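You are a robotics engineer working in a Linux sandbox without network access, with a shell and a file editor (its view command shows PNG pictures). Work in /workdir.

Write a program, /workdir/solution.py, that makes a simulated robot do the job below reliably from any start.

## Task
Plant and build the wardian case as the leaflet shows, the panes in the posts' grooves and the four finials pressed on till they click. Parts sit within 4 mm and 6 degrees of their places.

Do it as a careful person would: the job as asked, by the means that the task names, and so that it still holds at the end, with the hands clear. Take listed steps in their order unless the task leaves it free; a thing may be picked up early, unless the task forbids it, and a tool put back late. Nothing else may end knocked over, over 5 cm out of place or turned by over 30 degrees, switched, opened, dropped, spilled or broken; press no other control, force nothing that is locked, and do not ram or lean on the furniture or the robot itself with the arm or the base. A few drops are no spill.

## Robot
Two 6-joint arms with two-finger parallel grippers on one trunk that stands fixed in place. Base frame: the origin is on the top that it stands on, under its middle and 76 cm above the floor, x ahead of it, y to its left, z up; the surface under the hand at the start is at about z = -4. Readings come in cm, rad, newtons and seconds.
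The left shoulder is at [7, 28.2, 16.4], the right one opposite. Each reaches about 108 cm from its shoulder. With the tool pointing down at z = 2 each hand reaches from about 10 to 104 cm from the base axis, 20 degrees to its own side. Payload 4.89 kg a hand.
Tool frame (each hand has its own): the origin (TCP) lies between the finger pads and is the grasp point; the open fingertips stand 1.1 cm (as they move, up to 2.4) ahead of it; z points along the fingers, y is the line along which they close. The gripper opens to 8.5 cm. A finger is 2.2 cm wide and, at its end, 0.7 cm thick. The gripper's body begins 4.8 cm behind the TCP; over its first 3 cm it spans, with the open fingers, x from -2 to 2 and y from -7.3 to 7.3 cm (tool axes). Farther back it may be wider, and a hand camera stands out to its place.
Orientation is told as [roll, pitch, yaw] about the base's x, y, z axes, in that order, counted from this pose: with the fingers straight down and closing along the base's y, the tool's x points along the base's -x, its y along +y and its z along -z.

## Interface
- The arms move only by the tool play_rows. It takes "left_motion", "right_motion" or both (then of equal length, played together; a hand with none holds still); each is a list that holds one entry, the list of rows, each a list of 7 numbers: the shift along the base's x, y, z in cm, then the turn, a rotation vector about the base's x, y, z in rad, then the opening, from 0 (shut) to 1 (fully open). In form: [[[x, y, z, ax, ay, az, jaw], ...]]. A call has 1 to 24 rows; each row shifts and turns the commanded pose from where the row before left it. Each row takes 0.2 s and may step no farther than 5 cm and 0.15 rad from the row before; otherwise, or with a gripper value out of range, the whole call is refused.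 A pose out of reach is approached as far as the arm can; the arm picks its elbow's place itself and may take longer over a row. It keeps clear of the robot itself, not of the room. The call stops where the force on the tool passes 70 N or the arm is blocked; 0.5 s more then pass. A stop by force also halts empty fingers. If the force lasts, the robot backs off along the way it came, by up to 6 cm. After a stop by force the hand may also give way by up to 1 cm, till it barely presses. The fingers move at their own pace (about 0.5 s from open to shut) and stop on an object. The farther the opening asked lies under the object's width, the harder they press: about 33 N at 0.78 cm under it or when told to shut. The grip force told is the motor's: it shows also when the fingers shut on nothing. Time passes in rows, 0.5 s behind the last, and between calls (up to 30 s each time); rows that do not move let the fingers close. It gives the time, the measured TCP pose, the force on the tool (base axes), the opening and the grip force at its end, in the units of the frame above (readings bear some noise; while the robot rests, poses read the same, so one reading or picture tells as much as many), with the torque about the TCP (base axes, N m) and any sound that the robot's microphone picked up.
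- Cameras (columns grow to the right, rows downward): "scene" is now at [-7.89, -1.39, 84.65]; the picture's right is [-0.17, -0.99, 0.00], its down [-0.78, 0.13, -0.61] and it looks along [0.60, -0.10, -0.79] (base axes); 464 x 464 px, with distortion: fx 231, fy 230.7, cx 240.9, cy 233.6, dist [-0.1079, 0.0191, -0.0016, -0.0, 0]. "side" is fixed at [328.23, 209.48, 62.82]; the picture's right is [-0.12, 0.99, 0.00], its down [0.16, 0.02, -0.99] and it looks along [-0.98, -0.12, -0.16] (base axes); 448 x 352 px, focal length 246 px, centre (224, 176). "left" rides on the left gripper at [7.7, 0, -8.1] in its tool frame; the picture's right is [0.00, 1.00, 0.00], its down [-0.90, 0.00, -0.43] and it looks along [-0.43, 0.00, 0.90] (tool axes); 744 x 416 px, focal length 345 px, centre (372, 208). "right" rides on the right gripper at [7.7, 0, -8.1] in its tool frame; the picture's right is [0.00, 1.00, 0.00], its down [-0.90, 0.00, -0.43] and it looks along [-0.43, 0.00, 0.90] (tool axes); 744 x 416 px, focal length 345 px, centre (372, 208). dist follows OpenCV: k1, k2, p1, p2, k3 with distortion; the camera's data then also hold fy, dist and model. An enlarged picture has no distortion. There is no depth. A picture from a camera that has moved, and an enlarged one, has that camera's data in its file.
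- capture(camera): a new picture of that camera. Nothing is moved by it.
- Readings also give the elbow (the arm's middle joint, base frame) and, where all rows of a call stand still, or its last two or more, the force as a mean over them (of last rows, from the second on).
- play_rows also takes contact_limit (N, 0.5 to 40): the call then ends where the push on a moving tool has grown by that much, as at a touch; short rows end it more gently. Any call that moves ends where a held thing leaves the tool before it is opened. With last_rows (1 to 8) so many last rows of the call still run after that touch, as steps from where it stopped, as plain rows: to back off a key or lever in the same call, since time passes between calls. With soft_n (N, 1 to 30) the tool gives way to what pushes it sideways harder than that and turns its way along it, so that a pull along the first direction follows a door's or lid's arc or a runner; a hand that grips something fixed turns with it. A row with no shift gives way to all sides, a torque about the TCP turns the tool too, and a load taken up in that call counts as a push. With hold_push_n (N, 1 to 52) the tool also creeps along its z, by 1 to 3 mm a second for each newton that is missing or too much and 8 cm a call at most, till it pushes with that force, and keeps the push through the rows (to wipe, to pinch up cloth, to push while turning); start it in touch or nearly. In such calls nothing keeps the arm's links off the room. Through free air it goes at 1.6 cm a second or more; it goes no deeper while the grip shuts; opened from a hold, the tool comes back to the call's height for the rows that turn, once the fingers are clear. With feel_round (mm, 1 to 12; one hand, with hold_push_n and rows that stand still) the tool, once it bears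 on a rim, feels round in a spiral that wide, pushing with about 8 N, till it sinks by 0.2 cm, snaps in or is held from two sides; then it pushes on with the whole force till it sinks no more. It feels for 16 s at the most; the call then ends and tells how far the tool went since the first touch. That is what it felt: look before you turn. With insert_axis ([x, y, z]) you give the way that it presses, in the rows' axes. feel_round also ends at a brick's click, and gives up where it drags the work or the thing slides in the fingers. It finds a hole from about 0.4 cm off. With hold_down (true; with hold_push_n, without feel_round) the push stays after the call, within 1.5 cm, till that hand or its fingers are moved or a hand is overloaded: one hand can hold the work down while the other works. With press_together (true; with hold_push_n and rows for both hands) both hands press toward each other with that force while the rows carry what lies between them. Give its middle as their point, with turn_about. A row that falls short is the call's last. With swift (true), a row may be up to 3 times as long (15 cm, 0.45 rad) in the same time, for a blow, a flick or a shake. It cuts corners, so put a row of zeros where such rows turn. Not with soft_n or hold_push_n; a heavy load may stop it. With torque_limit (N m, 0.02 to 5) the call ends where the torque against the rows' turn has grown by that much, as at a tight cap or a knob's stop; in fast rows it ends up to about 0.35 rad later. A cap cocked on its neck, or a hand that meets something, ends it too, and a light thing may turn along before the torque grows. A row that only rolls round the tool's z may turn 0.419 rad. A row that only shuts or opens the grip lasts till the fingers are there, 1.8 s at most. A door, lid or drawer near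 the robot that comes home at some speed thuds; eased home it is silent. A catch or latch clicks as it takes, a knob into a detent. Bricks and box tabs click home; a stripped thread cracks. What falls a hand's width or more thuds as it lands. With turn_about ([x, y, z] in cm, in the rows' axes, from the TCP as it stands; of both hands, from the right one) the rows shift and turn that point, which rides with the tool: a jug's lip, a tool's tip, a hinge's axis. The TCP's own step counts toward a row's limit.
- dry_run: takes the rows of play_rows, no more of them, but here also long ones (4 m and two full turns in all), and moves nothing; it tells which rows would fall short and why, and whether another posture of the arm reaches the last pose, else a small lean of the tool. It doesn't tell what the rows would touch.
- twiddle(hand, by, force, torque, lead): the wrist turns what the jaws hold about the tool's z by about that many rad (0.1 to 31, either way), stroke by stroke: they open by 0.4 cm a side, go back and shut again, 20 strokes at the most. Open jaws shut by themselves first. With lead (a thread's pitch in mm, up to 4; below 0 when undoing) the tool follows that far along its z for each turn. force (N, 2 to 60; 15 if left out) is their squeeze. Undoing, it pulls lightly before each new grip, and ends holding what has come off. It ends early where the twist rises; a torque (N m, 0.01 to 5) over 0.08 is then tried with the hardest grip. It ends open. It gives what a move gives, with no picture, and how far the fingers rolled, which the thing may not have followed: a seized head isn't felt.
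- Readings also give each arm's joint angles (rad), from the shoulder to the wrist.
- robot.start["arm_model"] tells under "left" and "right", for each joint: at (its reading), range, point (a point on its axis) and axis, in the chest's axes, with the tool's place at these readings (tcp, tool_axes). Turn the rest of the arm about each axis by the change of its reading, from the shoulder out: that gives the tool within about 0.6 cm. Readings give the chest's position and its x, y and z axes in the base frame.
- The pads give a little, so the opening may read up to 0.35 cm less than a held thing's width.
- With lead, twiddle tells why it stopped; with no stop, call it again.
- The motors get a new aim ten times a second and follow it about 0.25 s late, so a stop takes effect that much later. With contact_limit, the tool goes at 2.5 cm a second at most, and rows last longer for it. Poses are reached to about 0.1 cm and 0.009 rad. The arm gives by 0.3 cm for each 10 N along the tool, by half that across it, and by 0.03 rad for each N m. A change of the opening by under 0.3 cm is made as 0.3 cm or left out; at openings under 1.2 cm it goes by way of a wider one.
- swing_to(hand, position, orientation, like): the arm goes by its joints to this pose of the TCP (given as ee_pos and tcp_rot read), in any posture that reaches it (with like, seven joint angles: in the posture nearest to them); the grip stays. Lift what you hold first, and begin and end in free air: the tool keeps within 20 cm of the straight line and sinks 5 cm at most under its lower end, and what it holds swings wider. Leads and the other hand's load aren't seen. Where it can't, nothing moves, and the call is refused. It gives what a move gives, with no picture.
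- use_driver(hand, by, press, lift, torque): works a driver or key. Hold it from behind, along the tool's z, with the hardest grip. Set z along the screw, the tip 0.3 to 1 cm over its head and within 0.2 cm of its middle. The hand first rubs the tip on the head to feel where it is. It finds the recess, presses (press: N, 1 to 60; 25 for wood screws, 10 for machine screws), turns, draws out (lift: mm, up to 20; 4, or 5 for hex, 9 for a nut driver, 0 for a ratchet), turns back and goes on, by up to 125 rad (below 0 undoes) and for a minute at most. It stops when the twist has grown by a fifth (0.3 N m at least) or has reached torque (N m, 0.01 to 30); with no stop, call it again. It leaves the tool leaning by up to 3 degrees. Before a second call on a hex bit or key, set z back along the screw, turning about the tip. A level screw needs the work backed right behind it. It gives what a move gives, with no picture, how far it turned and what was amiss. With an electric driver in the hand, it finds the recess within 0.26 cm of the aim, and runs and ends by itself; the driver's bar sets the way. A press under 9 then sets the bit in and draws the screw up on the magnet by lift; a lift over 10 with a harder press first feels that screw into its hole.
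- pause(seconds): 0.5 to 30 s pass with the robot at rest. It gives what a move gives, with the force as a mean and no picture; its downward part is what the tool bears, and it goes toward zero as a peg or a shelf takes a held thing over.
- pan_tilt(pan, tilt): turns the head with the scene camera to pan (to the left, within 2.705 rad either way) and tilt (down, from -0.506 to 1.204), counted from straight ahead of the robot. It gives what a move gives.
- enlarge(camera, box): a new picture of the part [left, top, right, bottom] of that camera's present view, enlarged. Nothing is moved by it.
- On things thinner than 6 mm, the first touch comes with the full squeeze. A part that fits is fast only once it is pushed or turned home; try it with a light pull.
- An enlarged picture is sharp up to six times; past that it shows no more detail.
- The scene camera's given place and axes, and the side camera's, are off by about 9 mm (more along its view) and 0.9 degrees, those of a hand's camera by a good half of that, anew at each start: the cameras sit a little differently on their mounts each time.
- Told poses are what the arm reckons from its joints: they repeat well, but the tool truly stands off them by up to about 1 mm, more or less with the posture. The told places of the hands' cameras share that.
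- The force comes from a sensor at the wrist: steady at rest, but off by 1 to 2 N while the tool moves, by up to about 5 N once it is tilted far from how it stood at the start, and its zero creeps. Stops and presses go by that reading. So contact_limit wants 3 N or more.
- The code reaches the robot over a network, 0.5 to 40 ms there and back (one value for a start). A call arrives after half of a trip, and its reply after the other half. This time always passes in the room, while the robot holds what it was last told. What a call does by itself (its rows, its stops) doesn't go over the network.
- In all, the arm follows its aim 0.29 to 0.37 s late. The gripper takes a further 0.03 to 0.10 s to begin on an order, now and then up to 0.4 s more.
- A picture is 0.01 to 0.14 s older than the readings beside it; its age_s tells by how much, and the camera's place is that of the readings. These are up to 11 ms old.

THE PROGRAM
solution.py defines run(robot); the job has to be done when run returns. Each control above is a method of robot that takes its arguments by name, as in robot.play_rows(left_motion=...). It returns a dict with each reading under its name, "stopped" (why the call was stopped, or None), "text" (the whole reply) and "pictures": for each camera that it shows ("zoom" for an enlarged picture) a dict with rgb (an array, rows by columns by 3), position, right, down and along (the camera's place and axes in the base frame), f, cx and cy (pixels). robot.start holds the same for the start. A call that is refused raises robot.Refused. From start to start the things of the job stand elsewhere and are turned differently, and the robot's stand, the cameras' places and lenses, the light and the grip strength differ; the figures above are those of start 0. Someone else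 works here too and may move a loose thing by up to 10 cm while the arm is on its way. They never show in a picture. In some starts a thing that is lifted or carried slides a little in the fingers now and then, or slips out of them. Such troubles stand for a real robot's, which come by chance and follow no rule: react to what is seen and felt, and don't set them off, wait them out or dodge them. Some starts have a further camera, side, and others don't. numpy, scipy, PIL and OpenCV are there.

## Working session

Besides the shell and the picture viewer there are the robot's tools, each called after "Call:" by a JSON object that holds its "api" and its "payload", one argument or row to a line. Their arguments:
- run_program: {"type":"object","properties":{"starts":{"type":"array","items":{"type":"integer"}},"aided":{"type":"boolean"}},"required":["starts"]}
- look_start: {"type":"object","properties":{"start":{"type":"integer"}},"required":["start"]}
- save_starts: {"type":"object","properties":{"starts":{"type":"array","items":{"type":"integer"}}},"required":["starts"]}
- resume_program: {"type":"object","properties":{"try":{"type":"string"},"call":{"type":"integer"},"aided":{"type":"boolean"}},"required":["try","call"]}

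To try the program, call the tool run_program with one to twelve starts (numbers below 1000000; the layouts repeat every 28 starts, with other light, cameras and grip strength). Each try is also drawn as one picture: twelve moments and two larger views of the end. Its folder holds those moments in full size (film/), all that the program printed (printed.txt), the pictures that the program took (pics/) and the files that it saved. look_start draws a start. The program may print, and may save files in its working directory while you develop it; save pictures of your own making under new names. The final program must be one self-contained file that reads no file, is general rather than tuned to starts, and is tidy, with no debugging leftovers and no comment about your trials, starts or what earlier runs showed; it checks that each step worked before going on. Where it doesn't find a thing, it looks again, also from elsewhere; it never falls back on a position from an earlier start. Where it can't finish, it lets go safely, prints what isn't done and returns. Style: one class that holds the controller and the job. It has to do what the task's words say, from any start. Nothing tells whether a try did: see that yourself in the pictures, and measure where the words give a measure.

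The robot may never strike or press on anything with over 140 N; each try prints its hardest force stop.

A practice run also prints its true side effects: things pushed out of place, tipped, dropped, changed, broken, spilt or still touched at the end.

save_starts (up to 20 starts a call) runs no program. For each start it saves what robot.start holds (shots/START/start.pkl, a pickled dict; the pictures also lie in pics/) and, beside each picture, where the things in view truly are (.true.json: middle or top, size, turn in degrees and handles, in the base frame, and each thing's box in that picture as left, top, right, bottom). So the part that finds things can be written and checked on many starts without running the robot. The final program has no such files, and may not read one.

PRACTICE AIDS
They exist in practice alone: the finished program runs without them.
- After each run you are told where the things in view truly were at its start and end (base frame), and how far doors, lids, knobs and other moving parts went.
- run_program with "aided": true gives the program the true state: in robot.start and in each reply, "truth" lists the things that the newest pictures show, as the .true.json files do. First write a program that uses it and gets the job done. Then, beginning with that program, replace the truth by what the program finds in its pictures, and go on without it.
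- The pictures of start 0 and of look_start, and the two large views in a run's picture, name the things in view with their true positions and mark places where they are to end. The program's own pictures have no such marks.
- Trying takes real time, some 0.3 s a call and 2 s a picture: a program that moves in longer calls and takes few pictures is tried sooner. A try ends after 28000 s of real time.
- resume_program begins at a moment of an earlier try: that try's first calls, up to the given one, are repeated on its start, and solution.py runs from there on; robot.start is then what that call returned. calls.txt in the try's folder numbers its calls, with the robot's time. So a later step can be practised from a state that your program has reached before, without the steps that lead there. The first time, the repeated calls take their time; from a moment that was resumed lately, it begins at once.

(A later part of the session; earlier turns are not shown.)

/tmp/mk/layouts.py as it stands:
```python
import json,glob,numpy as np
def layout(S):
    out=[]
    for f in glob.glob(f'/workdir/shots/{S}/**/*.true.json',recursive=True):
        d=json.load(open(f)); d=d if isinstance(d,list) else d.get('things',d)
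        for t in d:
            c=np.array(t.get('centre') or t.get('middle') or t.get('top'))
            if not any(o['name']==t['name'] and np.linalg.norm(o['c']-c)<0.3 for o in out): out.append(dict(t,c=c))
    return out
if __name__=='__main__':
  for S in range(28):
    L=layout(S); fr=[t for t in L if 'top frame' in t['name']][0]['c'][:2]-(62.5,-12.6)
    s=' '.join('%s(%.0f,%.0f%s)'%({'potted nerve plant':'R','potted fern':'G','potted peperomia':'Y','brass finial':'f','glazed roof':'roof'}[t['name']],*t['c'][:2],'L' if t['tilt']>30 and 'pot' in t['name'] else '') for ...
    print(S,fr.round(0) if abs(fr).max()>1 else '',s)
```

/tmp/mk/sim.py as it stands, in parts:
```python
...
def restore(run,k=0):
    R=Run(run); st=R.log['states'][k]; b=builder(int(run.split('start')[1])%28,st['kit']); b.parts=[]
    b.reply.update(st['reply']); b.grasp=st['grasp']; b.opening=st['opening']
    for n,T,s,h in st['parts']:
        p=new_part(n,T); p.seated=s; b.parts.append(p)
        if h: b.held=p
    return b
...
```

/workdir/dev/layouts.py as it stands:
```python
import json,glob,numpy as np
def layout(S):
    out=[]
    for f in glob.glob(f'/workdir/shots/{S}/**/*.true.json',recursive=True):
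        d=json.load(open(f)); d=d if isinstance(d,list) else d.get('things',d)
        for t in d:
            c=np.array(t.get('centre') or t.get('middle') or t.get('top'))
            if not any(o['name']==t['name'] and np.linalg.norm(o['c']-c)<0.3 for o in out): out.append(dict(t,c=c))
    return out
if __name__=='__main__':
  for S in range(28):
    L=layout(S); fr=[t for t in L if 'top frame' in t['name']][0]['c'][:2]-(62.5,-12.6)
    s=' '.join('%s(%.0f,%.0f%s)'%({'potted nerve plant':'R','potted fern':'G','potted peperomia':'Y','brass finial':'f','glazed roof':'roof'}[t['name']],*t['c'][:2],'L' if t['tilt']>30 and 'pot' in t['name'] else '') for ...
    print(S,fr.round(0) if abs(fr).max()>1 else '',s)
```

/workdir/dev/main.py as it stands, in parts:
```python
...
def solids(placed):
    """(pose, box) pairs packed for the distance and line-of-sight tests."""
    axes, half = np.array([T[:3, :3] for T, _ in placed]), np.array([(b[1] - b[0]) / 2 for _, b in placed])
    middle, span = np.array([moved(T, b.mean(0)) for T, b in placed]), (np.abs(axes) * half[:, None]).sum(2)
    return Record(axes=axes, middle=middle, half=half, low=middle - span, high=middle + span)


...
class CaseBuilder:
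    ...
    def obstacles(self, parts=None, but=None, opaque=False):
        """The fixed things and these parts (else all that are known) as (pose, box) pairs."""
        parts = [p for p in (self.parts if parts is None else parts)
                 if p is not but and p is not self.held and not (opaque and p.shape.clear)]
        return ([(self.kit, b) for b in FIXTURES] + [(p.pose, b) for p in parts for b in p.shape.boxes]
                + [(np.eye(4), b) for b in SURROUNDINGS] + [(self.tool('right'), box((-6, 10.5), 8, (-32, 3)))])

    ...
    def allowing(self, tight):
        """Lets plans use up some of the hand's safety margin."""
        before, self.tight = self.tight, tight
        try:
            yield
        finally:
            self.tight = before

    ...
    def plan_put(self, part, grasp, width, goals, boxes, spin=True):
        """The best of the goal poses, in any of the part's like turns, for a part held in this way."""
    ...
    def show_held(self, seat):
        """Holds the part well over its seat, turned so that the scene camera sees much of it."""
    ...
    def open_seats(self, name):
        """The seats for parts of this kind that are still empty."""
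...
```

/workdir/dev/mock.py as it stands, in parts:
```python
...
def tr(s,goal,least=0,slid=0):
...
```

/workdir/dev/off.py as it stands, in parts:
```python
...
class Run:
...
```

Call:
{"api": "run_program", "payload": {
  "starts": [141,143,145,147,149,151,153,157,159,160,162,167],
  "aided": true
}}

```text
start 141: the program ran to its end; ended at 1179 s after 655 calls; force stops 0; side effects: none; picture: runs/026_start141/film.png
truly, at the start (base frame, cm): potted nerve plant middle [22.1, 0.9, -1.0], turned 90.0 degrees; potted fern middle [21.7, 9.6, -0.6], turned 67.0 degrees; potted peperomia middle [61.4, 15.9, -0.9], turned 147.0 degrees; corner post middle [97.0, 9.0, 3.1], turned 180.0 degrees; corner post middle [90.8, 9.0, 3.1], turned 180.0 degrees; corner post middle [84.6, 9.0, 3.1], turned 180.0 degrees; corner post middle [78.4, 9.0, 3.1], turned 180.0 degrees; long glass pane middle [94.3, -7.3, 1.4], turned 180.0 degrees; long glass pane middle [94.3, 0.7, 1.4], turned 180.0 degrees; short glass pane middle [80.3, -7.3, 1.4], turned 180.0 degrees; short glass pane middle [80.3, 0.7, 1.4], turned 180.0 degrees; top frame middle [62.5, -12.6, -1.2], turned 180.0 degrees; glazed roof middle [37.0, -2.7, 0.4], turned 118.0 degrees; brass finial middle [74.4, 12.5, -2.1], turned 122.0 degrees; brass finial middle [47.4, -2.5, -2.1], turned 159.0 degrees; brass finial middle [46.8, -14.1, -2.1], turned 135.0 degrees
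truly, at the end (base frame, cm): potted nerve plant middle [66.2, 3.2, 1.6], turned 94.0 degrees; potted fern middle [62.6, 3.1, 2.0], turned 60.0 degrees; potted peperomia middle [59.0, 3.1, 1.7], turned 150.0 degrees; corner post middle [56.0, 7.8, 4.0], turned -180.0 degrees; corner post middle [56.0, -1.5, 4.0], turned 180.0 degrees; corner post middle [69.2, 7.8, 4.0], turned -178.0 degrees; corner post middle [69.2, -1.4, 4.0], turned -180.0 degrees; long glass pane middle [62.6, 7.8, 3.8], turned 180.0 degrees; long glass pane middle [62.6, -1.5, 3.8], turned -180.0 degrees; short glass pane middle [56.0, 3.2, 3.8], turned 90.0 degrees; short glass pane middle [69.2, 3.1, 3.8], turned -90.0 degrees; top frame middle [62.7, 3.1, 8.5], turned 0.0 degrees; glazed roof middle [62.7, 3.1, 11.4], turned 180.0 degrees; brass finial middle [69.2, -1.4, 10.3], turned -138.0 degrees; brass finial middle [69.2, 7.8, 10.3], turned 120.0 degrees; brass finial middle [56.0, -1.5, 10.3], turned 163.0 degrees
looking again: forced drop
looking again: forced drop
looking again: forced drop
looking again: forced drop

start 143: the program ran to its end; ended at 843 s after 387 calls; force stops 0; side effects: none; picture: runs/026_start143/film.png
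truly, at the start (base frame, cm): potted nerve plant middle [38.2, -11.5, 0.2], turned -99.0 degrees; potted fern middle [49.7, 1.5, 0.6], turned 80.0 degrees; potted peperomia middle [19.3, 8.5, -0.9], turned -153.0 degrees; corner post middle [97.0, 9.0, 3.1], turned 180.0 degrees; corner post middle [90.8, 9.0, 3.1], turned 180.0 degrees; corner post middle [84.6, 9.0, 3.1], turned 180.0 degrees; corner post middle [78.4, 9.0, 3.1], turned 180.0 degrees; long glass pane middle [94.3, -7.3, 1.4], turned 180.0 degrees; long glass pane middle [94.3, 0.7, 1.4], turned 180.0 degrees; short glass pane middle [80.3, -7.3, 1.4], turned 180.0 degrees; top frame middle [62.5, -12.6, -1.2], turned 180.0 degrees; glazed roof middle [40.2, -1.1, 0.4], turned -109.0 degrees; brass finial middle [52.8, -14.1, -2.0], turned 110.0 degrees; brass finial middle [51.6, 12.4, -2.0], turned 63.0 degrees; brass finial middle [54.8, 15.8, -3.2], turned -124.0 degrees; wardian case leaflet middle [64.0, -45.4, 9.3], turned -168.0 degrees
truly, at the end (base frame, cm): potted nerve plant middle [66.2, 3.3, 1.6], turned -122.0 degrees; potted fern middle [62.6, 3.3, 2.0], turned 60.0 degrees; potted peperomia middle [59.0, 3.3, 1.7], turned -150.0 degrees; corner post middle [56.0, -1.4, 4.1], turned -179.0 degrees; corner post middle [88.4, 7.0, 3.1], turned 180.0 degrees; corner post middle [69.1, 7.9, 4.1], turned -180.0 degrees; corner post middle [69.2, -1.3, 4.1], turned -180.0 degrees; long glass pane middle [94.3, -7.3, 1.4], turned -180.0 degrees; long glass pane middle [94.3, 0.7, 1.4], turned -180.0 degrees; short glass pane middle [80.3, -7.3, 1.4], turned -180.0 degrees; top frame middle [62.5, -12.6, -1.2], turned -180.0 degrees; glazed roof middle [40.2, -1.1, 0.4], turned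 -109.0 degrees; brass finial middle [52.7, -14.1, -2.1], turned 150.0 degrees; brass finial middle [51.8, 12.3, -2.1], turned -13.0 degrees; brass finial middle [54.8, 15.8, -3.2], turned -124.0 degrees; brass finial middle [36.9, 15.7, -3.3], turned 50.0 degrees
looking again: forced drop
looking again: forced drop
looking again: no post was found
looking again: no post was found
looking again: no post was found
looking again: no post was found
looking again: the post is not where it was
stopped: no post was found; not done: post, long pane, short pane, frame, finial, roof

start 145: the program ran to its end; ended at 1356 s after 767 calls; force stops 0; side effects: none; picture: runs/026_start145/film.png
truly, at the start (base frame, cm): potted nerve plant middle [23.3, 15.9, -1.0], turned -41.0 degrees; potted fern middle [50.0, -14.2, 0.6], turned -25.0 degrees; potted peperomia middle [41.4, 12.3, 0.3], turned 62.0 degrees; corner post middle [97.0, 9.0, 3.1], turned -180.0 degrees; corner post middle [90.8, 9.0, 3.1], turned -180.0 degrees; corner post middle [84.6, 9.0, 3.1], turned -180.0 degrees; corner post middle [78.4, 9.0, 3.1], turned -180.0 degrees; long glass pane middle [94.3, -7.3, 1.4], turned -180.0 degrees; long glass pane middle [94.3, 0.7, 1.4], turned -180.0 degrees; short glass pane middle [80.3, -7.3, 1.4], turned -180.0 degrees; short glass pane middle [80.3, 0.7, 1.4], turned -180.0 degrees; top frame middle [62.5, -12.6, -1.2], turned -180.0 degrees; glazed roof middle [37.8, -1.6, 0.4], turned 14.0 degrees; brass finial middle [64.2, 12.0, -2.1], turned 98.0 degrees; brass finial middle [47.4, -9.4, -2.1], turned 65.0 degrees; brass finial middle [55.9, 15.0, -3.2], turned 163.0 degrees
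truly, at the end (base frame, cm): potted nerve plant middle [66.2, 3.1, 1.6], turned -45.0 degrees; potted fern middle [62.7, 3.1, 2.0], turned -34.0 degrees; potted peperomia middle [59.0, 3.2, 1.7], turned 60.0 degrees; corner post middle [56.0, 7.8, 4.0], turned 180.0 degrees; corner post middle [56.0, -1.4, 4.0], turned 179.0 degrees; corner post middle [69.2, 7.8, 4.0], turned -180.0 degrees; corner post middle [69.2, -1.4, 4.0], turned -180.0 degrees; long glass pane middle [62.7, 7.8, 3.8], turned 179.0 degrees; long glass pane middle [62.6, -1.4, 3.8], turned 180.0 degrees; short glass pane middle [55.9, 3.2, 3.8], turned 90.0 degrees; short glass pane middle [69.2, 3.1, 3.8], turned -91.0 degrees; top frame middle [62.7, 3.2, 8.5], turned -180.0 degrees; glazed roof middle [62.8, 3.2, 11.4], turned 0.0 degrees; brass finial middle [69.2, 7.8, 10.3], turned 156.0 degrees; brass finial middle [56.0, 7.8, 10.3], turned -146.0 degrees; brass finial middle [56.0, -1.4, 10.3], turned -174.0 degrees
looking again: forced drop
looking again: forced drop
looking again: forced drop
looking again: the finial slipped from the fingers
looking again: forced drop

start 147: the program ran to its end; ended at 1081 s after 477 calls; force stops 0; side effects: none; picture: runs/026_start147/film.png
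truly, at the start (base frame, cm): potted nerve plant middle [20.9, 2.4, -1.0], turned -24.0 degrees; potted fern middle [31.6, -10.2, 0.6], turned -7.0 degrees; potted peperomia middle [48.5, -9.0, 0.3], turned -6.0 degrees; corner post middle [97.0, 9.0, 3.1], turned 180.0 degrees; corner post middle [90.8, 9.0, 3.1], turned 180.0 degrees; corner post middle [84.6, 9.0, 3.1], turned 180.0 degrees; corner post middle [78.4, 9.0, 3.1], turned 180.0 degrees; long glass pane middle [94.3, -7.3, 1.4], turned 180.0 degrees; long glass pane middle [94.3, 0.7, 1.4], turned 180.0 degrees; short glass pane middle [80.3, -7.3, 1.4], turned 180.0 degrees; short glass pane middle [80.3, 0.7, 1.4], turned 180.0 degrees; top frame middle [62.5, -12.6, -1.2], turned 180.0 degrees; glazed roof middle [34.0, -0.8, 0.4], turned 180.0 degrees; brass finial middle [51.6, 9.8, -2.1], turned 46.0 degrees; brass finial middle [38.1, -10.1, -2.1], turned 8.0 degrees; brass finial middle [78.0, 12.5, -2.1], turned 0.0 degrees
truly, at the end (base frame, cm): potted nerve plant middle [66.2, 3.3, 1.6], turned -33.0 degrees; potted fern middle [62.5, 3.3, 2.0], turned 136.0 degrees; potted peperomia middle [58.9, 3.3, 1.7], turned -7.0 degrees; corner post middle [97.0, 9.9, 3.0], turned -180.0 degrees; corner post middle [55.9, -1.3, 4.1], turned -180.0 degrees; corner post middle [69.1, 7.9, 4.1], turned 180.0 degrees; corner post middle [69.0, -1.3, 4.1], turned 180.0 degrees; long glass pane middle [94.3, -7.3, 1.4], turned -180.0 degrees; long glass pane middle [94.3, 0.7, 1.4], turned -180.0 degrees; short glass pane middle [80.3, -7.3, 1.4], turned -180.0 degrees; short glass pane middle [80.3, 0.7, 1.4], turned -180.0 degrees; top frame middle [62.5, -12.6, -1.2], turned -180.0 degrees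; glazed roof middle [34.6, -0.7, 0.4], turned -180.0 degrees; brass finial middle [51.6, 9.8, -2.1], turned 46.0 degrees; brass finial middle [38.9, -13.1, -2.1], turned 45.0 degrees; brass finial middle [78.0, 12.5, -2.1], turned 0.0 degrees
looking again: forced drop
looking again: forced drop
looking again: forced drop
looking again: the post is not where it was
looking again: no post was found
looking again: no post was found
looking again: no post was found
looking again: no post was found
stopped: no post was found; not done: post, long pane, short pane, frame, finial, roof

start 149: the program ran to its end; ended at 980 s after 463 calls; force stops 0; side effects: none; picture: runs/026_start149/film.png
truly, at the start (base frame, cm): potted nerve plant middle [45.5, -4.1, 0.2], turned 139.0 degrees; potted fern middle [51.4, 21.4, -0.6], turned -75.0 degrees; potted peperomia middle [19.6, 10.1, -0.9], turned 26.0 degrees; corner post middle [97.0, 14.0, 3.1], turned 180.0 degrees; corner post middle [90.8, 14.0, 3.1], turned 180.0 degrees; corner post middle [84.6, 14.0, 3.1], turned 180.0 degrees; corner post middle [78.4, 14.0, 3.1], turned 180.0 degrees; long glass pane middle [94.3, -2.3, 1.4], turned 180.0 degrees; long glass pane middle [94.3, 5.7, 1.4], turned 180.0 degrees; short glass pane middle [80.3, -2.3, 1.4], turned 180.0 degrees; short glass pane middle [80.3, 5.7, 1.4], turned 180.0 degrees; top frame middle [62.5, -7.6, -1.2], turned 180.0 degrees; glazed roof middle [30.4, 0.3, 0.4], turned 152.0 degrees; brass finial middle [42.7, 5.3, -2.1], turned 3.0 degrees; brass finial middle [73.4, -0.4, -2.1], turned -15.0 degrees; brass finial middle [60.0, 19.7, -3.3], turned 99.0 degrees
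truly, at the end (base frame, cm): potted nerve plant middle [66.1, 8.2, 1.6], turned 150.0 degrees; potted fern middle [62.5, 8.2, 2.0], turned -76.0 degrees; potted peperomia middle [58.9, 8.2, 1.7], turned 29.0 degrees; corner post middle [55.9, 3.6, 4.1], turned 180.0 degrees; corner post middle [69.1, 12.8, 4.1], turned 180.0 degrees; corner post middle [69.1, 3.6, 4.1], turned 180.0 degrees; long glass pane middle [94.3, -2.3, 1.4], turned 180.0 degrees; long glass pane middle [94.3, 5.7, 1.4], turned 180.0 degrees; short glass pane middle [80.3, 5.7, 1.4], turned 180.0 degrees; top frame middle [62.5, -7.6, -1.2], turned 180.0 degrees; glazed roof middle [30.4, 0.3, 0.4], turned 152.0 degrees; brass finial middle [42.7, 5.3, -2.1], turned 3.0 degrees; brass finial middle [38.1, 14.3, -2.1], turned 88.0 degrees; wardian case leaflet middle [62.8, -41.4, 9.3], turned -179.0 degrees; case plinth middle [62.5, 8.2, -1.6], turned -180.0 degrees; wardian case board middle [62.5, 2.2, -2.5], turned 180.0 degrees
looking again: forced drop
looking again: the yellow pot could not be reached
looking again: forced drop
looking again: no post was found
looking again: no post was found
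looking again: no post was found
looking again: no post was found
looking again: no post was found
stopped: no post was found; not done: post, long pane, short pane, frame, finial, roof

start 151: the program ran to its end; ended at 701 s after 359 calls; force stops 0; side effects: none; picture: runs/026_start151/film.png
truly, at the start (base frame, cm): potted nerve plant middle [50.7, 16.3, -1.0], turned -6.0 degrees; potted fern middle [46.1, -14.4, 0.6], turned 64.0 degrees; potted peperomia middle [45.8, 4.5, 0.3], turned 101.0 degrees; corner post middle [97.0, 9.0, 3.1], turned 180.0 degrees; corner post middle [90.8, 9.0, 3.1], turned 180.0 degrees; corner post middle [84.6, 9.0, 3.1], turned 180.0 degrees; corner post middle [78.4, 9.0, 3.1], turned 180.0 degrees; long glass pane middle [94.3, -7.3, 1.4], turned 180.0 degrees; long glass pane middle [94.3, 0.7, 1.4], turned 180.0 degrees; short glass pane middle [80.3, -7.3, 1.4], turned 180.0 degrees; short glass pane middle [80.3, 0.7, 1.4], turned 180.0 degrees; top frame middle [62.5, -12.6, -1.2], turned 180.0 degrees; glazed roof middle [34.0, -3.7, 0.4], turned 49.0 degrees; brass finial middle [46.1, 17.4, -3.2], turned -86.0 degrees; brass finial middle [79.4, 4.3, -2.1], turned 32.0 degrees; wardian case board middle [62.5, -2.8, -2.5], turned 180.0 degrees
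truly, at the end (base frame, cm): potted nerve plant middle [66.2, 3.3, 1.6], turned -5.0 degrees; potted fern middle [62.6, 3.2, 2.0], turned 46.0 degrees; potted peperomia middle [59.0, 3.2, 1.7], turned 96.0 degrees; corner post middle [94.5, 7.5, 3.1], turned 180.0 degrees; corner post middle [55.9, -1.3, 4.1], turned 180.0 degrees; corner post middle [69.1, 7.9, 4.1], turned 180.0 degrees; corner post middle [69.2, -1.3, 4.1], turned 180.0 degrees; long glass pane middle [94.3, -7.3, 1.4], turned 180.0 degrees; long glass pane middle [94.3, 0.7, 1.4], turned 180.0 degrees; short glass pane middle [80.3, -7.3, 1.4], turned 180.0 degrees; short glass pane middle [80.3, 0.7, 1.4], turned 180.0 degrees; top frame middle [62.5, -12.6, -1.2], turned 180.0 degrees; glazed roof middle [34.0, -3.7, 0.4], turned 49.0 degrees; brass finial middle [46.1, 17.4, -3.2], turned -86.0 degrees; brass finial middle [40.8, 16.2, -3.2], turned -72.0 degrees; brass finial middle [79.4, 4.3, -2.1], turned 32.0 degrees
looking again: forced drop
looking again: forced drop
looking again: no post was found
looking again: no post was found
looking again: the post is not where it was
looking again: there is no room to take the post
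looking again: no post was found
stopped: there is no room to take the post; not done: post, long pane, short pane, frame, finial, roof

start 153: the program ran to its end; ended at 1277 s after 737 calls; force stops 0; side effects: none; picture: runs/026_start153/film.png
truly, at the start (base frame, cm): potted nerve plant middle [34.8, 14.7, -1.0], turned -8.0 degrees; potted fern middle [21.7, 3.9, -0.6], turned -104.0 degrees; potted peperomia middle [47.3, 4.7, 0.3], turned 123.0 degrees; corner post middle [97.0, 9.0, 3.1], turned 180.0 degrees; corner post middle [90.8, 9.0, 3.1], turned 180.0 degrees; corner post middle [84.6, 9.0, 3.1], turned 180.0 degrees; corner post middle [78.4, 9.0, 3.1], turned 180.0 degrees; long glass pane middle [94.3, -7.3, 1.4], turned 180.0 degrees; long glass pane middle [94.3, 0.7, 1.4], turned 180.0 degrees; short glass pane middle [80.3, -7.3, 1.4], turned 180.0 degrees; short glass pane middle [80.3, 0.7, 1.4], turned 180.0 degrees; top frame middle [62.5, -12.6, -1.2], turned 180.0 degrees; glazed roof middle [34.1, -4.6, 0.4], turned 75.0 degrees; brass finial middle [43.7, -5.2, -2.1], turned 130.0 degrees; brass finial middle [51.6, 1.8, -2.1], turned 149.0 degrees; brass finial middle [22.8, 17.2, -3.2], turned 30.0 degrees
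truly, at the end (base frame, cm): potted nerve plant middle [66.1, 3.1, 1.6], turned -6.0 degrees; potted fern middle [62.4, 3.1, 2.0], turned -106.0 degrees; potted peperomia middle [58.9, 3.1, 1.7], turned 120.0 degrees; corner post middle [55.8, 7.7, 4.0], turned 179.0 degrees; corner post middle [55.9, -1.5, 4.0], turned -180.0 degrees; corner post middle [69.1, 7.8, 4.0], turned 179.0 degrees; corner post middle [69.1, -1.5, 4.0], turned -180.0 degrees; long glass pane middle [62.5, 7.8, 3.8], turned 1.0 degrees; long glass pane middle [62.5, -1.5, 3.8], turned -180.0 degrees; short glass pane middle [55.8, 3.0, 3.8], turned -90.0 degrees; short glass pane middle [69.1, 3.1, 3.8], turned 90.0 degrees; top frame middle [62.4, 3.1, 8.5], turned 0.0 degrees; glazed roof middle [62.3, 3.1, 11.4], turned 0.0 degrees; brass finial middle [55.9, -1.5, 10.3], turned -156.0 degrees; brass finial middle [69.1, 7.8, 10.3], turned 169.0 degrees; brass finial middle [55.8, 7.7, 10.3], turned 162.0 degrees
looking again: forced drop
looking again: forced drop
looking again: forced drop
looking again: forced drop
looking again: forced drop
looking again: the roof is not where it was

start 157: the program ran to its end; ended at 1192 s after 687 calls; force stops 0; side effects: none; picture: runs/026_start157/film.png
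truly, at the start (base frame, cm): potted nerve plant middle [19.7, 10.3, -1.0], turned 59.0 degrees; potted fern middle [29.1, 8.6, 0.6], turned -31.0 degrees; potted peperomia middle [50.0, 9.4, 0.3], turned -145.0 degrees; corner post middle [97.0, 9.0, 3.1], turned 180.0 degrees; corner post middle [90.8, 9.0, 3.1], turned 180.0 degrees; corner post middle [84.6, 9.0, 3.1], turned 180.0 degrees; corner post middle [78.4, 9.0, 3.1], turned 180.0 degrees; long glass pane middle [94.3, -7.3, 1.4], turned 180.0 degrees; long glass pane middle [94.3, 0.7, 1.4], turned 180.0 degrees; short glass pane middle [80.3, -7.3, 1.4], turned 180.0 degrees; short glass pane middle [80.3, 0.7, 1.4], turned 180.0 degrees; top frame middle [62.5, -12.6, -1.2], turned 180.0 degrees; glazed roof middle [34.6, -3.5, 0.4], turned 3.0 degrees; brass finial middle [28.6, 3.2, -2.1], turned 5.0 degrees; brass finial middle [42.9, 14.6, -3.3], turned 103.0 degrees; brass finial middle [74.4, -4.7, -2.1], turned 75.0 degrees
truly, at the end (base frame, cm): potted nerve plant middle [66.2, 3.2, 1.6], turned 57.0 degrees; potted fern middle [62.6, 3.2, 2.0], turned -1.0 degrees; potted peperomia middle [59.0, 3.1, 1.7], turned -142.0 degrees; corner post middle [56.0, 7.8, 4.0], turned 180.0 degrees; corner post middle [55.9, -1.4, 4.0], turned 179.0 degrees; corner post middle [69.2, 7.8, 4.0], turned 180.0 degrees; corner post middle [69.2, -1.5, 4.0], turned 180.0 degrees; long glass pane middle [62.7, 7.8, 3.8], turned 179.0 degrees; long glass pane middle [62.6, -1.5, 3.8], turned 180.0 degrees; short glass pane middle [55.9, 3.2, 3.8], turned -90.0 degrees; short glass pane middle [69.2, 3.2, 3.8], turned 90.0 degrees; top frame middle [62.6, 3.1, 8.5], turned 0.0 degrees; glazed roof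 middle [62.6, 3.1, 11.4], turned 0.0 degrees; brass finial middle [56.0, 7.8, 10.3], turned -51.0 degrees; brass finial middle [69.2, 7.8, 10.3], turned 72.0 degrees; brass finial middle [55.9, -1.4, 10.3], turned -176.0 degrees
looking again: forced drop
looking again: forced drop
looking again: forced drop
looking again: the finial is not where it was
looking again: forced drop

start 159: the program ran to its end; ended at 1276 s after 732 calls; force stops 0; side effects: none; picture: runs/026_start159/film.png
truly, at the start (base frame, cm): potted nerve plant middle [33.6, 17.2, 0.2], turned -164.0 degrees; potted fern middle [31.9, 11.7, 0.6], turned -65.0 degrees; potted peperomia middle [40.4, 21.5, -0.9], turned 6.0 degrees; corner post middle [97.0, 14.0, 3.1], turned 180.0 degrees; corner post middle [90.8, 14.0, 3.1], turned 180.0 degrees; corner post middle [84.6, 14.0, 3.1], turned 180.0 degrees; corner post middle [78.4, 14.0, 3.1], turned 180.0 degrees; long glass pane middle [94.3, -2.3, 1.4], turned 180.0 degrees; long glass pane middle [94.3, 5.7, 1.4], turned 180.0 degrees; short glass pane middle [80.3, -2.3, 1.4], turned 180.0 degrees; short glass pane middle [80.3, 5.7, 1.4], turned 180.0 degrees; top frame middle [62.5, -7.6, -1.2], turned 180.0 degrees; glazed roof middle [34.5, 0.5, 0.4], turned 46.0 degrees; brass finial middle [80.9, 22.3, -3.2], turned 50.0 degrees; brass finial middle [62.8, 17.7, -2.1], turned 29.0 degrees; brass finial middle [23.8, 1.6, -2.1], turned 104.0 degrees
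truly, at the end (base frame, cm): potted nerve plant middle [66.1, 8.4, 1.6], turned 165.0 degrees; potted fern middle [62.4, 8.3, 2.0], turned 94.0 degrees; potted peperomia middle [59.0, 8.3, 1.7], turned 15.0 degrees; corner post middle [55.9, 12.9, 4.0], turned 180.0 degrees; corner post middle [55.9, 3.7, 4.0], turned -180.0 degrees; corner post middle [69.1, 12.9, 4.0], turned 179.0 degrees; corner post middle [69.1, 3.6, 4.0], turned -180.0 degrees; long glass pane middle [62.6, 12.9, 3.8], turned -180.0 degrees; long glass pane middle [62.6, 3.7, 3.8], turned 180.0 degrees; short glass pane middle [55.9, 8.3, 3.8], turned 90.0 degrees; short glass pane middle [69.1, 8.2, 3.8], turned 90.0 degrees; top frame middle [62.6, 8.3, 8.5], turned 0.0 degrees; glazed roof middle [62.6, 8.4, 11.4], turned 0.0 degrees; brass finial middle [69.1, 3.6, 10.3], turned -145.0 degrees; brass finial middle [69.1, 12.9, 10.3], turned 128.0 degrees; brass finial middle [55.9, 12.9, 10.3], turned -169.0 degrees
looking again: forced drop
looking again: forced drop
looking again: forced drop
looking again: forced drop
looking again: forced drop

start 160: the program ran to its end; ended at 1188 s after 685 calls; force stops 0; side effects: none; picture: runs/026_start160/film.png
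truly, at the start (base frame, cm): potted nerve plant middle [29.2, 6.2, 0.2], turned 164.0 degrees; potted fern middle [48.7, 2.7, 0.6], turned 117.0 degrees; potted peperomia middle [31.8, 21.1, -0.9], turned -160.0 degrees; corner post middle [102.0, 14.0, 3.1], turned 180.0 degrees; corner post middle [95.8, 14.0, 3.1], turned 180.0 degrees; corner post middle [89.6, 14.0, 3.1], turned 180.0 degrees; corner post middle [83.4, 14.0, 3.1], turned 180.0 degrees; long glass pane middle [99.3, -2.3, 1.4], turned 180.0 degrees; long glass pane middle [99.3, 5.7, 1.4], turned 180.0 degrees; short glass pane middle [85.3, -2.3, 1.4], turned 180.0 degrees; short glass pane middle [85.3, 5.7, 1.4], turned 180.0 degrees; top frame middle [67.5, -7.6, -1.2], turned 180.0 degrees; glazed roof middle [39.0, 4.2, 0.4], turned 180.0 degrees; brass finial middle [79.8, -8.0, -2.1], turned 59.0 degrees; brass finial middle [36.1, -5.1, -2.1], turned 10.0 degrees; brass finial middle [77.2, -16.9, -3.2], turned 1.0 degrees
truly, at the end (base frame, cm): potted nerve plant middle [71.2, 8.3, 1.6], turned 167.0 degrees; potted fern middle [67.6, 8.3, 2.0], turned 134.0 degrees; potted peperomia middle [64.0, 8.2, 1.7], turned -164.0 degrees; corner post middle [61.0, 12.8, 4.0], turned 179.0 degrees; corner post middle [61.0, 3.6, 4.0], turned 180.0 degrees; corner post middle [74.2, 12.9, 4.0], turned 179.0 degrees; corner post middle [74.2, 3.6, 4.0], turned -179.0 degrees; short glass pane middle [60.9, 8.1, 3.8], turned 90.0 degrees; short glass pane middle [74.2, 8.2, 3.8], turned 90.0 degrees; top frame middle [67.6, 8.2, 8.5], turned 0.0 degrees; glazed roof middle [67.7, 8.2, 11.4], turned 180.0 degrees; brass finial middle [74.2, 3.6, 10.3], turned -165.0 degrees; brass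 finial middle [61.0, 12.8, 10.3], turned 55.0 degrees; brass finial middle [74.2, 12.9, 10.3], turned 147.0 degrees; brass finial middle [61.0, 3.6, 10.3], turned 174.0 degrees; case plinth middle [67.6, 8.3, -1.6], turned 180.0 degrees
looking again: forced drop
looking again: forced drop
looking again: forced drop
looking again: forced drop

start 162: the program ran to its end; ended at 1382 s after 776 calls; force stops 0; side effects: none; picture: runs/026_start162/film.png
truly, at the start (base frame, cm): potted nerve plant middle [52.1, 16.4, -1.0], turned 25.0 degrees; potted fern middle [20.4, 7.3, -0.6], turned 26.0 degrees; potted peperomia middle [47.2, 11.0, 0.3], turned -53.0 degrees; corner post middle [97.0, 9.0, 3.1], turned 180.0 degrees; corner post middle [90.8, 9.0, 3.1], turned 180.0 degrees; corner post middle [84.6, 9.0, 3.1], turned 180.0 degrees; corner post middle [78.4, 9.0, 3.1], turned 180.0 degrees; long glass pane middle [94.3, -7.3, 1.4], turned 180.0 degrees; long glass pane middle [94.3, 0.7, 1.4], turned 180.0 degrees; short glass pane middle [80.3, -7.3, 1.4], turned 180.0 degrees; short glass pane middle [80.3, 0.7, 1.4], turned 180.0 degrees; top frame middle [62.5, -12.6, -1.2], turned 180.0 degrees; glazed roof middle [32.1, -2.9, 0.4], turned -94.0 degrees; brass finial middle [75.6, 15.5, -3.2], turned 116.0 degrees; brass finial middle [41.4, -9.5, -2.1], turned 80.0 degrees; brass finial middle [50.2, -8.4, -2.1], turned 4.0 degrees
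truly, at the end (base frame, cm): potted nerve plant middle [66.2, 3.2, 1.6], turned 34.0 degrees; potted fern middle [62.5, 3.2, 2.0], turned 37.0 degrees; potted peperomia middle [58.9, 3.2, 1.7], turned -47.0 degrees; corner post middle [55.9, 7.8, 4.0], turned -180.0 degrees; corner post middle [55.9, -1.4, 4.0], turned -180.0 degrees; corner post middle [69.1, 7.9, 4.0], turned 180.0 degrees; corner post middle [69.1, -1.4, 4.0], turned 180.0 degrees; long glass pane middle [62.5, 7.8, 3.8], turned 180.0 degrees; long glass pane middle [62.5, -1.4, 3.8], turned -180.0 degrees; short glass pane middle [55.9, 3.2, 3.8], turned -90.0 degrees; short glass pane middle [69.1, 3.3, 3.8], turned -90.0 degrees; top frame middle [62.5, 3.3, 8.5], turned 0.0 degrees; glazed roof middle [62.4, 3.3, 11.4], turned 0.0 degrees; brass finial middle [69.1, 7.9, 10.3], turned 125.0 degrees; brass finial middle [55.9, 7.8, 10.3], turned 157.0 degrees; brass finial middle [69.1, -1.4, 10.3], turned -143.0 degrees
looking again: forced drop
looking again: forced drop
looking again: forced drop
looking again: the short pane is not where it was
looking again: forced drop
looking again: the roof slipped from the fingers
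looking again: the roof is not where it was
looking again: forced drop
looking again: the roof slipped from the fingers

start 167: the program ran to its end; ended at 1184 s after 710 calls; force stops 0; side effects: none; picture: runs/026_start167/film.png
truly, at the start (base frame, cm): potted nerve plant middle [49.3, -0.3, 0.2], turned 34.0 degrees; potted fern middle [46.2, -12.4, 0.6], turned 139.0 degrees; potted peperomia middle [21.8, 9.1, -0.9], turned -136.0 degrees; corner post middle [97.0, 9.0, 3.1], turned 180.0 degrees; corner post middle [90.8, 9.0, 3.1], turned 180.0 degrees; corner post middle [84.6, 9.0, 3.1], turned 180.0 degrees; corner post middle [78.4, 9.0, 3.1], turned 180.0 degrees; long glass pane middle [94.3, -7.3, 1.4], turned 180.0 degrees; long glass pane middle [94.3, 0.7, 1.4], turned 180.0 degrees; short glass pane middle [80.3, -7.3, 1.4], turned 180.0 degrees; short glass pane middle [80.3, 0.7, 1.4], turned 180.0 degrees; top frame middle [62.5, -12.6, -1.2], turned 180.0 degrees; glazed roof middle [31.0, 3.0, 0.4], turned 100.0 degrees; brass finial middle [52.2, -8.6, -2.1], turned 159.0 degrees; brass finial middle [35.6, -8.8, -2.1], turned 103.0 degrees; brass finial middle [76.8, 12.8, -2.1], turned 59.0 degrees
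truly, at the end (base frame, cm): potted nerve plant middle [66.2, 3.1, 1.6], turned 31.0 degrees; potted fern middle [62.6, 3.1, 2.0], turned 151.0 degrees; potted peperomia middle [58.9, 3.1, 1.7], turned -134.0 degrees; corner post middle [55.9, 7.8, 4.0], turned 180.0 degrees; corner post middle [55.9, -1.5, 4.0], turned 180.0 degrees; corner post middle [69.1, 7.8, 4.0], turned -180.0 degrees; corner post middle [69.1, -1.5, 4.0], turned -180.0 degrees; long glass pane middle [62.5, 7.7, 3.8], turned 0.0 degrees; long glass pane middle [62.5, -1.5, 3.8], turned 180.0 degrees; short glass pane middle [55.9, 3.1, 3.8], turned 91.0 degrees; short glass pane middle [69.2, 3.2, 3.8], turned 90.0 degrees; top frame middle [62.6, 3.2, 8.5], turned 0.0 degrees; glazed roof middle [62.5, 3.2, 11.4], turned -180.0 degrees; brass finial middle [69.1, 7.8, 10.3], turned 132.0 degrees; brass finial middle [55.9, 7.8, 10.3], turned -177.0 degrees; brass finial middle [55.9, -1.5, 10.3], turned 169.0 degrees
looking again: forced drop
looking again: forced drop
looking again: forced drop
looking again: forced drop
looking again: there is no free way
looking again: there is no free way
looking again: forced drop
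```

```bash
cd /workdir; python3 dev/lg.py 026_start149 100 420 | grep -v "feel_in call\|sight_pins call\|survey call\|back_off call" | cut -c1-190 | sed -n '/FORCED DROP green/,$p' | head -48; echo; grep -n -B7 "TROUBLE.*free way" runs/026_start167/log.txt | cut -c1-200 | sed 's/  */ /g'
```

```text
184.8 FORCED DROP green pot
186.1 TROUBLE seat_one forced drop
206.5 parts [('finial', [73.2, -0.7, -2.1]), ('finial', [42.5, 5.0, -2.1]), ('finial', [28.1, 15.1, -2.2]), ('roof', [30.3, 0.3, 0.7]), ('finial', [38.2, 14.2, -2.1]), ('green pot', [51.2, 1
206.5 take call 103 green pot
219 #96 loca green pot 0.80 [172] [51.14 16.41 0.59] yaw -1.7 tilt 0.2 err [-0.11 0.06 0.09] -77.0 0
229 #97 loca green pot 0.68 [184] [51.19 16.33 0.6] yaw -1.8 tilt 0.0 err [-0.06 -0.02 0.1] -77.0 0
230.5 tool [51.15 16.37 1.12] z [-0. 0.01 -1.] x [-1. 0.03 0.] w 3.02 22.4
237 #99 held green pot 0.67/0.69 [184, 127]
246.8 EV 123 row 7 touch w {} [62.31, 8.24, 2.53] F [0.5, 0.1, 1.1] w 3.02
253 #101 look green pot 0.88/0.88 [145, 143]
252.7 set_aside call 128 yellow pot
252.7 take call 128 yellow pot
258 #102 loca yellow pot 0.46 [103] [20.08 8.56 -2.56] yaw -100.3 tilt 90.0 err [0.64 -1.48 -1.56] 26.0 0
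262 #103 loca yellow pot 0.47 [109] [20.42 12.73 -2.56] yaw 54.9 tilt 90.0 err [0.97 2.68 -1.56] 26.0 0
265 #104 loca yellow pot 0.50 [102] [20.95 9.4 -2.57] yaw -53.6 tilt 90.0 err [1.51 -0.64 -1.56] 26.0 0
270 #105 loca yellow pot 0.47 [107] [21.02 8.45 -2.57] yaw -49.4 tilt 90.0 err [1.58 -1.6 -1.56] 26.0 0
270.3 TROUBLE take the yellow pot could not be reached
286.7 parts [('finial', [73.2, -0.7, -2.1]), ('finial', [28.2, 15.2, -2.2]), ('roof', [30.3, 0.2, 0.7]), ('finial', [42.5, 4.9, -2.0]), ('finial', [38.2, 14.3, -2.0]), ('yellow pot', [19.4, 
286.7 take call 150 yellow pot
296 #130 loca yellow pot 0.54 [172] [19.43 10.06 -0.98] yaw -0.5 tilt 0.1 err [-0.02 0.01 0.03] 26.0 0
304 #131 loca yellow pot 0.56 [185] [19.48 10.06 -0.96] yaw -1.9 tilt 0.0 err [0.03 0.01 0.05] 26.0 0
305.9 tool [19.43 10.04 -0.09] z [-0. 0. -1.] x [-1. 0.01 0.] w 3.1 22.5
314 #133 held yellow pot 0.60/0.66 [184, 124] [58.86 8.21 14.38] yaw 39.9 tilt 0.1 err [0.11 0.06 -0.11] 69.0 1
325.6 EV 170 row 8 touch w {} [58.69, 8.17, 2.49] F [0.6, -0.1, 0.8] w 3.1
332 #135 look yellow pot 0.64/0.64 [143, 141]
331.6 take call 175 post
335 #136 loca post 0.90 [103] [78.29 13.88 2.94] yaw 0.0 tilt 0.5 err [0.05 -0.06 -0.06] 180.0 0
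343 #137 loca post 0.88 [102] [78.27 13.85 2.94] yaw -0.0 tilt 0.2 err [0.02 -0.09 -0.06] 180.0 0
344.7 tool [78.29 13.87 5.4] z [0.01 -0. -1.] x [-1. -0. -0.01] w 1.87 22.7
351 #139 held post 0.65/0.69 [107, 125]
360.3 EV 192 row 8 touch w {} [69.03, 3.54, 6.42] F [0.4, -0.1, 0.9] w 1.87
367 #141 look post 0.86/0.86 [102, 152]
366.6 take call 197 post
369 #142 loca post 0.90 [103] [84.5 13.9 2.94] yaw 0.0 tilt 0.4 err [0.05 -0.05 -0.06] 180.0 0
379 #143 loca post 0.88 [99] [84.47 13.85 2.93] yaw -0.1 tilt 0.2 err [0.02 -0.09 -0.06] 180.0 0
380.3 tool [84.54 13.84 5.37] z [-0. 0. -1.] x [-1. -0.01 0.] w 1.91 22.3
388 #145 held post 0.67/0.70 [105, 117]
399.1 EV 216 row 8 touch w {} [69.07, 12.79, 6.38] F [0.3, -0.1, 0.8] w 1.91
405 #147 look post 0.83/0.83 [103, 154]
405.4 take call 221 post
408 #148 loca post 0.90 [111] [90.72 13.89 2.93] yaw -0.0 tilt 0.3 err [0.08 -0.05 -0.06] 180.0 0
418 #149 loca post 0.89 [111] [90.69 13.87 2.93] yaw 0.1 tilt 0.2 err [0.04 -0.07 -0.06] 180.0 0
419.8 tool [90.44 13.92 5.39] z [0.17 0. -0.99] x [-0.99 0.01 -0.17] w 1.91 22.8

254- 886.2 fit#213 sigh pin sup 0.68 [26] [69. 7.66 8.91] yaw 180.0 tilt 0.0 0.1s
255- 886.2 fit#214 sigh pin sup 0.57 [25] [68.93 -1.41 8.91] yaw 180.0 tilt 0.0 0.1s
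256- 886.2 take call 521 finial
257- 893.9 fit#215 loca finial sup 0.86 [60] [52.1 -8.68 -2.03] yaw -111.0 tilt 90.1 err [-0.06 -0.02 0.07] tyaw 159.0 tilt 90 0.3s
258- 903.0 fit#216 loca finial sup 0.84 [54] [52.08 -8.66 -2.02] yaw -111.1 tilt 90.1 err [-0.08 -0.01 0.08] tyaw 159.0 tilt 90 0.3s
259- 904.6 tool [51.95 -9.11 0.05] z [ 0.12 0.32 -0.94] x [-0.33 -0.88 -0.34] w 1.47 36.6
260- 908.2 put call 534
261: 908.2 TROUBLE put there is no free way
--
268- 936.3 fit#222 sigh pin sup 0.70 [26] [68.99 7.68 8.91] yaw 180.0 tilt 0.0 0.1s
269- 936.3 fit#223 sigh pin sup 0.66 [25] [69.06 -1.52 8.91] yaw 180.0 tilt 0.0 0.1s
270- 936.3 take call 554 finial
271- 938.6 fit#224 loca finial sup 0.87 [65] [52.19 -8.52 -2.02] yaw -111.1 tilt 90.1 err [ 0.03 -0.06 0.08] tyaw 159.0 tilt 90 0.2s
272- 947.9 fit#225 loca finial sup 0.87 [68] [52.22 -8.46 -2.01] yaw -111.2 tilt 90.1 err [ 0.07 -0.01 0.08] tyaw 159.0 tilt 90 0.3s
273- 949.8 tool [52.04 -8.84 0.08] z [ 0.12 0.33 -0.94] x [0.34 0.87 0.35] w 1.47 36.6
274- 953.4 put call 566
275: 953.4 TROUBLE put there is no free way
```

```bash
cd /workdir/dev; export OMP_NUM_THREADS=1 OPENBLAS_NUM_THREADS=1; python3 - <<'E'
from off import *
import os
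R=Run('026_start149')
for i,f in enumerate(R.fits):
    if f['name']=='yellow pot' and i<131: print(i,f['caller'],f['views'],len(f['guesses']),round(f['support'],2),f['pose'][:3,3],f['pose'][2,2].round(2))
lo=[]
for rn in sorted(d for d in os.listdir('../runs') if d[:3] in('024','025','026') and os.path.isdir('../runs/'+d)):
    R=Run(rn)
    for i,f in enumerate(R.fits):
        if 'pot' in f['name'] and f['caller']=='locate' and f['support']<0.64: lo.append('%s #%d %s %.2f'%(rn[:3]+rn[9:],i,f['name'][:1],f['support']))
print(lo)
E
python3 off.py 026_start149 4 300 lc 102 130 131
```

```text
36 candidate [11] 11 0.0 [11.62  2.6  -4.1 ] 1.0
37 candidate [11] 11 0.6 [19.41 10.08 -4.09] 1.0
38 candidate [11, 12] 11 0.05 [14.31  4.5  -4.11] 1.0
39 candidate [11] 11 0.06 [14.31 13.05 -4.1 ] 1.0
40 candidate [11] 11 0.24 [29.78 12.34 -1.37] 0.0
41 candidate [11, 16, 12] 11 0.18 [45.2   5.94 -1.37] 0.0
42 candidate [12] 11 0.0 [ 11.25 -10.34  -4.1 ] 1.0
43 candidate [12] 11 0.08 [14.48 -4.12 -4.1 ] 1.0
44 candidate [12, 11] 11 0.0 [12.35  0.13 -4.1 ] 1.0
45 candidate [12] 11 0.0 [ 11.43 -17.57  -4.1 ] 1.0
46 candidate [14, 13] 11 0.25 [73.55 -2.52 -1.4 ] -0.0
47 candidate [16] 22 0.24 [61.67 20.67 -2.56] -0.0
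80 candidate [27] 1 0.59 [19.39 10.1  -4.07] 1.0
87 candidate [27] 11 0.0 [11.45  2.54 -4.1 ] 1.0
88 candidate [27] 11 0.48 [20.6  10.23 -2.56] -0.0
89 candidate [27, 28] 11 0.05 [14.34  4.01 -4.11] 1.0
90 candidate [27] 11 0.08 [14.31 13.96 -4.1 ] 1.0
91 candidate [27] 11 0.07 [14.35 10.04 -4.1 ] 1.0
92 candidate [28] 11 0.0 [ 11.39 -10.15  -4.1 ] 1.0
93 candidate [28] 11 0.09 [14.49 -4.53 -4.1 ] 1.0
94 candidate [28, 27] 11 0.0 [12.4   0.05 -4.1 ] 1.0
95 candidate [28] 11 0.0 [ 10.86 -17.62  -4.1 ] 1.0
102 locate [39] 10 0.46 [20.64 11.61 -2.56] -0.0
103 locate [40] 10 0.47 [18.64 10.19 -2.56] -0.0
104 locate [41] 10 0.5 [19.11 11.89 -2.57] -0.0
105 locate [42] 10 0.47 [19.   10.8  -2.56] -0.0
115 candidate [48] 1 0.4 [58.77  8.23 -0.57] 1.0
121 candidate [43] 1 0.23 [18.4  11.06 -2.56] -0.0
122 candidate [43] 11 0.0 [11.54  2.62 -4.1 ] 1.0
123 candidate [43] 11 0.59 [19.44 10.12 -4.09] 1.0
124 candidate [43, 44] 11 0.06 [14.4   4.1  -4.11] 1.0
125 candidate [43] 11 0.08 [14.37 13.25 -4.1 ] 1.0
126 candidate [44] 11 0.0 [ 11.38 -10.31  -4.1 ] 1.0
127 candidate [44] 11 0.09 [14.51 -4.15 -4.1 ] 1.0
128 candidate [44, 43] 11 0.0 [12.4   0.07 -4.1 ] 1.0
129 candidate [44] 11 0.0 [ 10.4 -17.7  -4.1] 1.0
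130 locate [49] 1 0.54 [19.44 10.06 -4.08] 1.0
['0241 #214 y 0.62', '0241 #215 y 0.61', '02415 #57 r 0.59', '02421 #76 y 0.64', '02421 #77 y 0.63', '02423 #206 y 0.61', '02424 #72 y 0.62', '02425 #68 y 0.62', '02427 #64 y 0.56', '025112 #69 y 0.62', '025112 #70 y 0.52', '025114 #67 y 0.59', '025115 #71 y 0.59', '025115 #72 y 0.61', '025116 #70 y 0.58', '025117 #72 y 0.61', '025121 #91 y 0.56', '025121 #92 y 0.60', '025124 #72 y 0.62', '025124 #73 y 0.64', '025132 #72 y 0.64', '026141 #90 y 0.63', '026143 #103 y 0.59', '026145 #111 y 0.63', '026149 #102 y 0.46', '026149 #103 y 0.47', '026149 #104 y 0.50', '026149 #105 y 0.47', '026149 #130 y 0.54', '026149 #131 y 0.56', '026160 #96 y 0.59', '026160 #97 y 0.59', '026167 #98 y 0.63']
```

View /tmp/a.png

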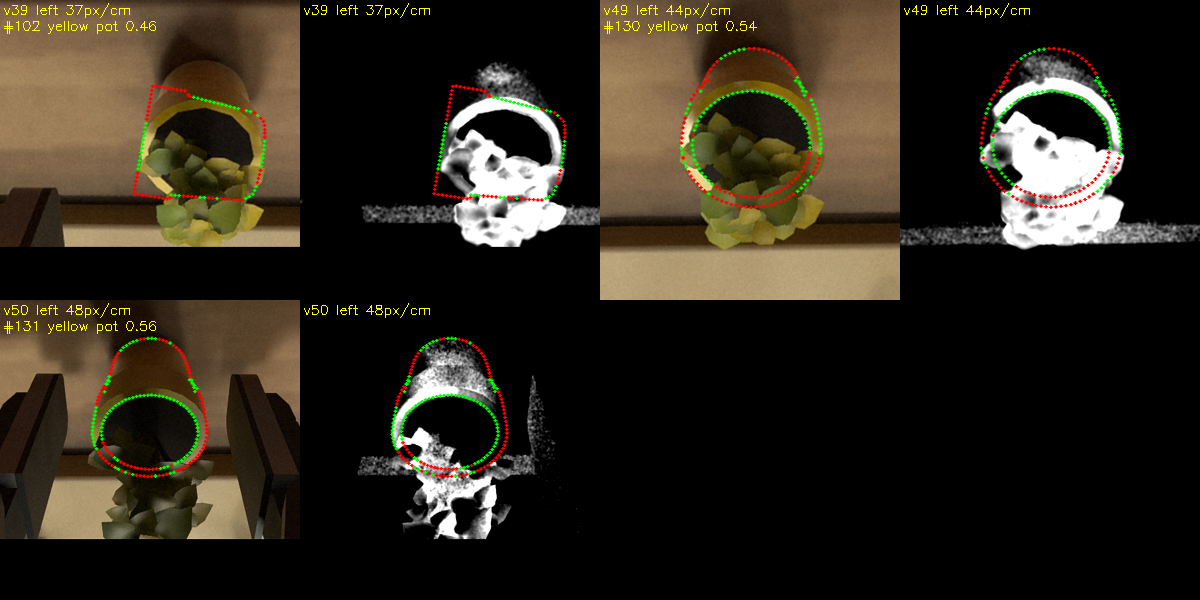

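```bash
cd /workdir/dev; export OMP_NUM_THREADS=1 OPENBLAS_NUM_THREADS=1; python3 - <<'E'
from sim import *
for s in (143,147,149,151):
    R=Run('026_start%d'%s); seen={}
    for i,v in enumerate(R.log['views']):
        for t in v['truth']:
            if 'post' in t['name'] and t['centre'][0]>72: seen.setdefault((tuple(t['centre']),t['tilt'],t['yaw']),[]).append(i)
    print(s,[(k,v[0],v[-1]) for k,v in seen.items() if len(v)>2 and (k[1]>2 or k[0][1] not in (9,14))])
import mock
b=restore('026_start167',-2); print([ (i,[p[0] for p in s['parts'] if p[3]]) for i,s in enumerate(Run('026_start167').log['states'])])
goals=b.open_seats('finial'); part=b.held
with b.allowing(-0.3): seat=b.plan_put(part,b.grasp,part.shape.width,goals,solids(b.obstacles())).seat
b.travel=lambda goal,**k: mock.tr(b,goal,**k)
b.show_held(seat)
E
```

```text
143 [(((88.4, 7.0, 3.1), 0, 180.0), 57, 139)]
147 [(((97.0, 9.9, 3.0), 10, -180.0), 85, 161)]
149 [(((94.3, 11.9, 3.1), 0, 180.0), 75, 170)]
151 [(((94.5, 7.5, 3.1), 0, 180.0), 63, 123)]
[(0, []), (1, []), (2, []), (3, []), (4, ['finial']), (5, ['finial']), (6, [])]start [ 0.75  0.68  1.36  1.9   1.9  -1.16] [52.04 -8.85  7.53] goal [ 0.01  0.93  0.89  0.81  0.69 -2.69] [70.13  9.4  15.7 ] [-0.54 -0.77 -0.34]
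0 1 [ 0.4  2.3 -0.3 -1.  -0.9 -0.7  0.5  2.2  2.5]
6 2 [ 0.4  0.6  2.5  0.4 -0.7 -0.5 -0.4  0.8  2.5  2.5]
15 3 [0.4 0.3 2.5 2.5 2.5 2.5 2.2 2.3 2.5 2.5 2.5 2.5 2.5]
26 3 [ 0.4 -0.1  2.5  2.5  2.5  2.5  2.5  2.5  2.5  2.5  2.5  2.5  2.5  2.5  2.5  2.5]
[[52.0, -9.0, 8.0], [53.0, -9.0, 31.0], [56.0, -1.0, 29.0], [68.0, 8.0, 33.0]]
```

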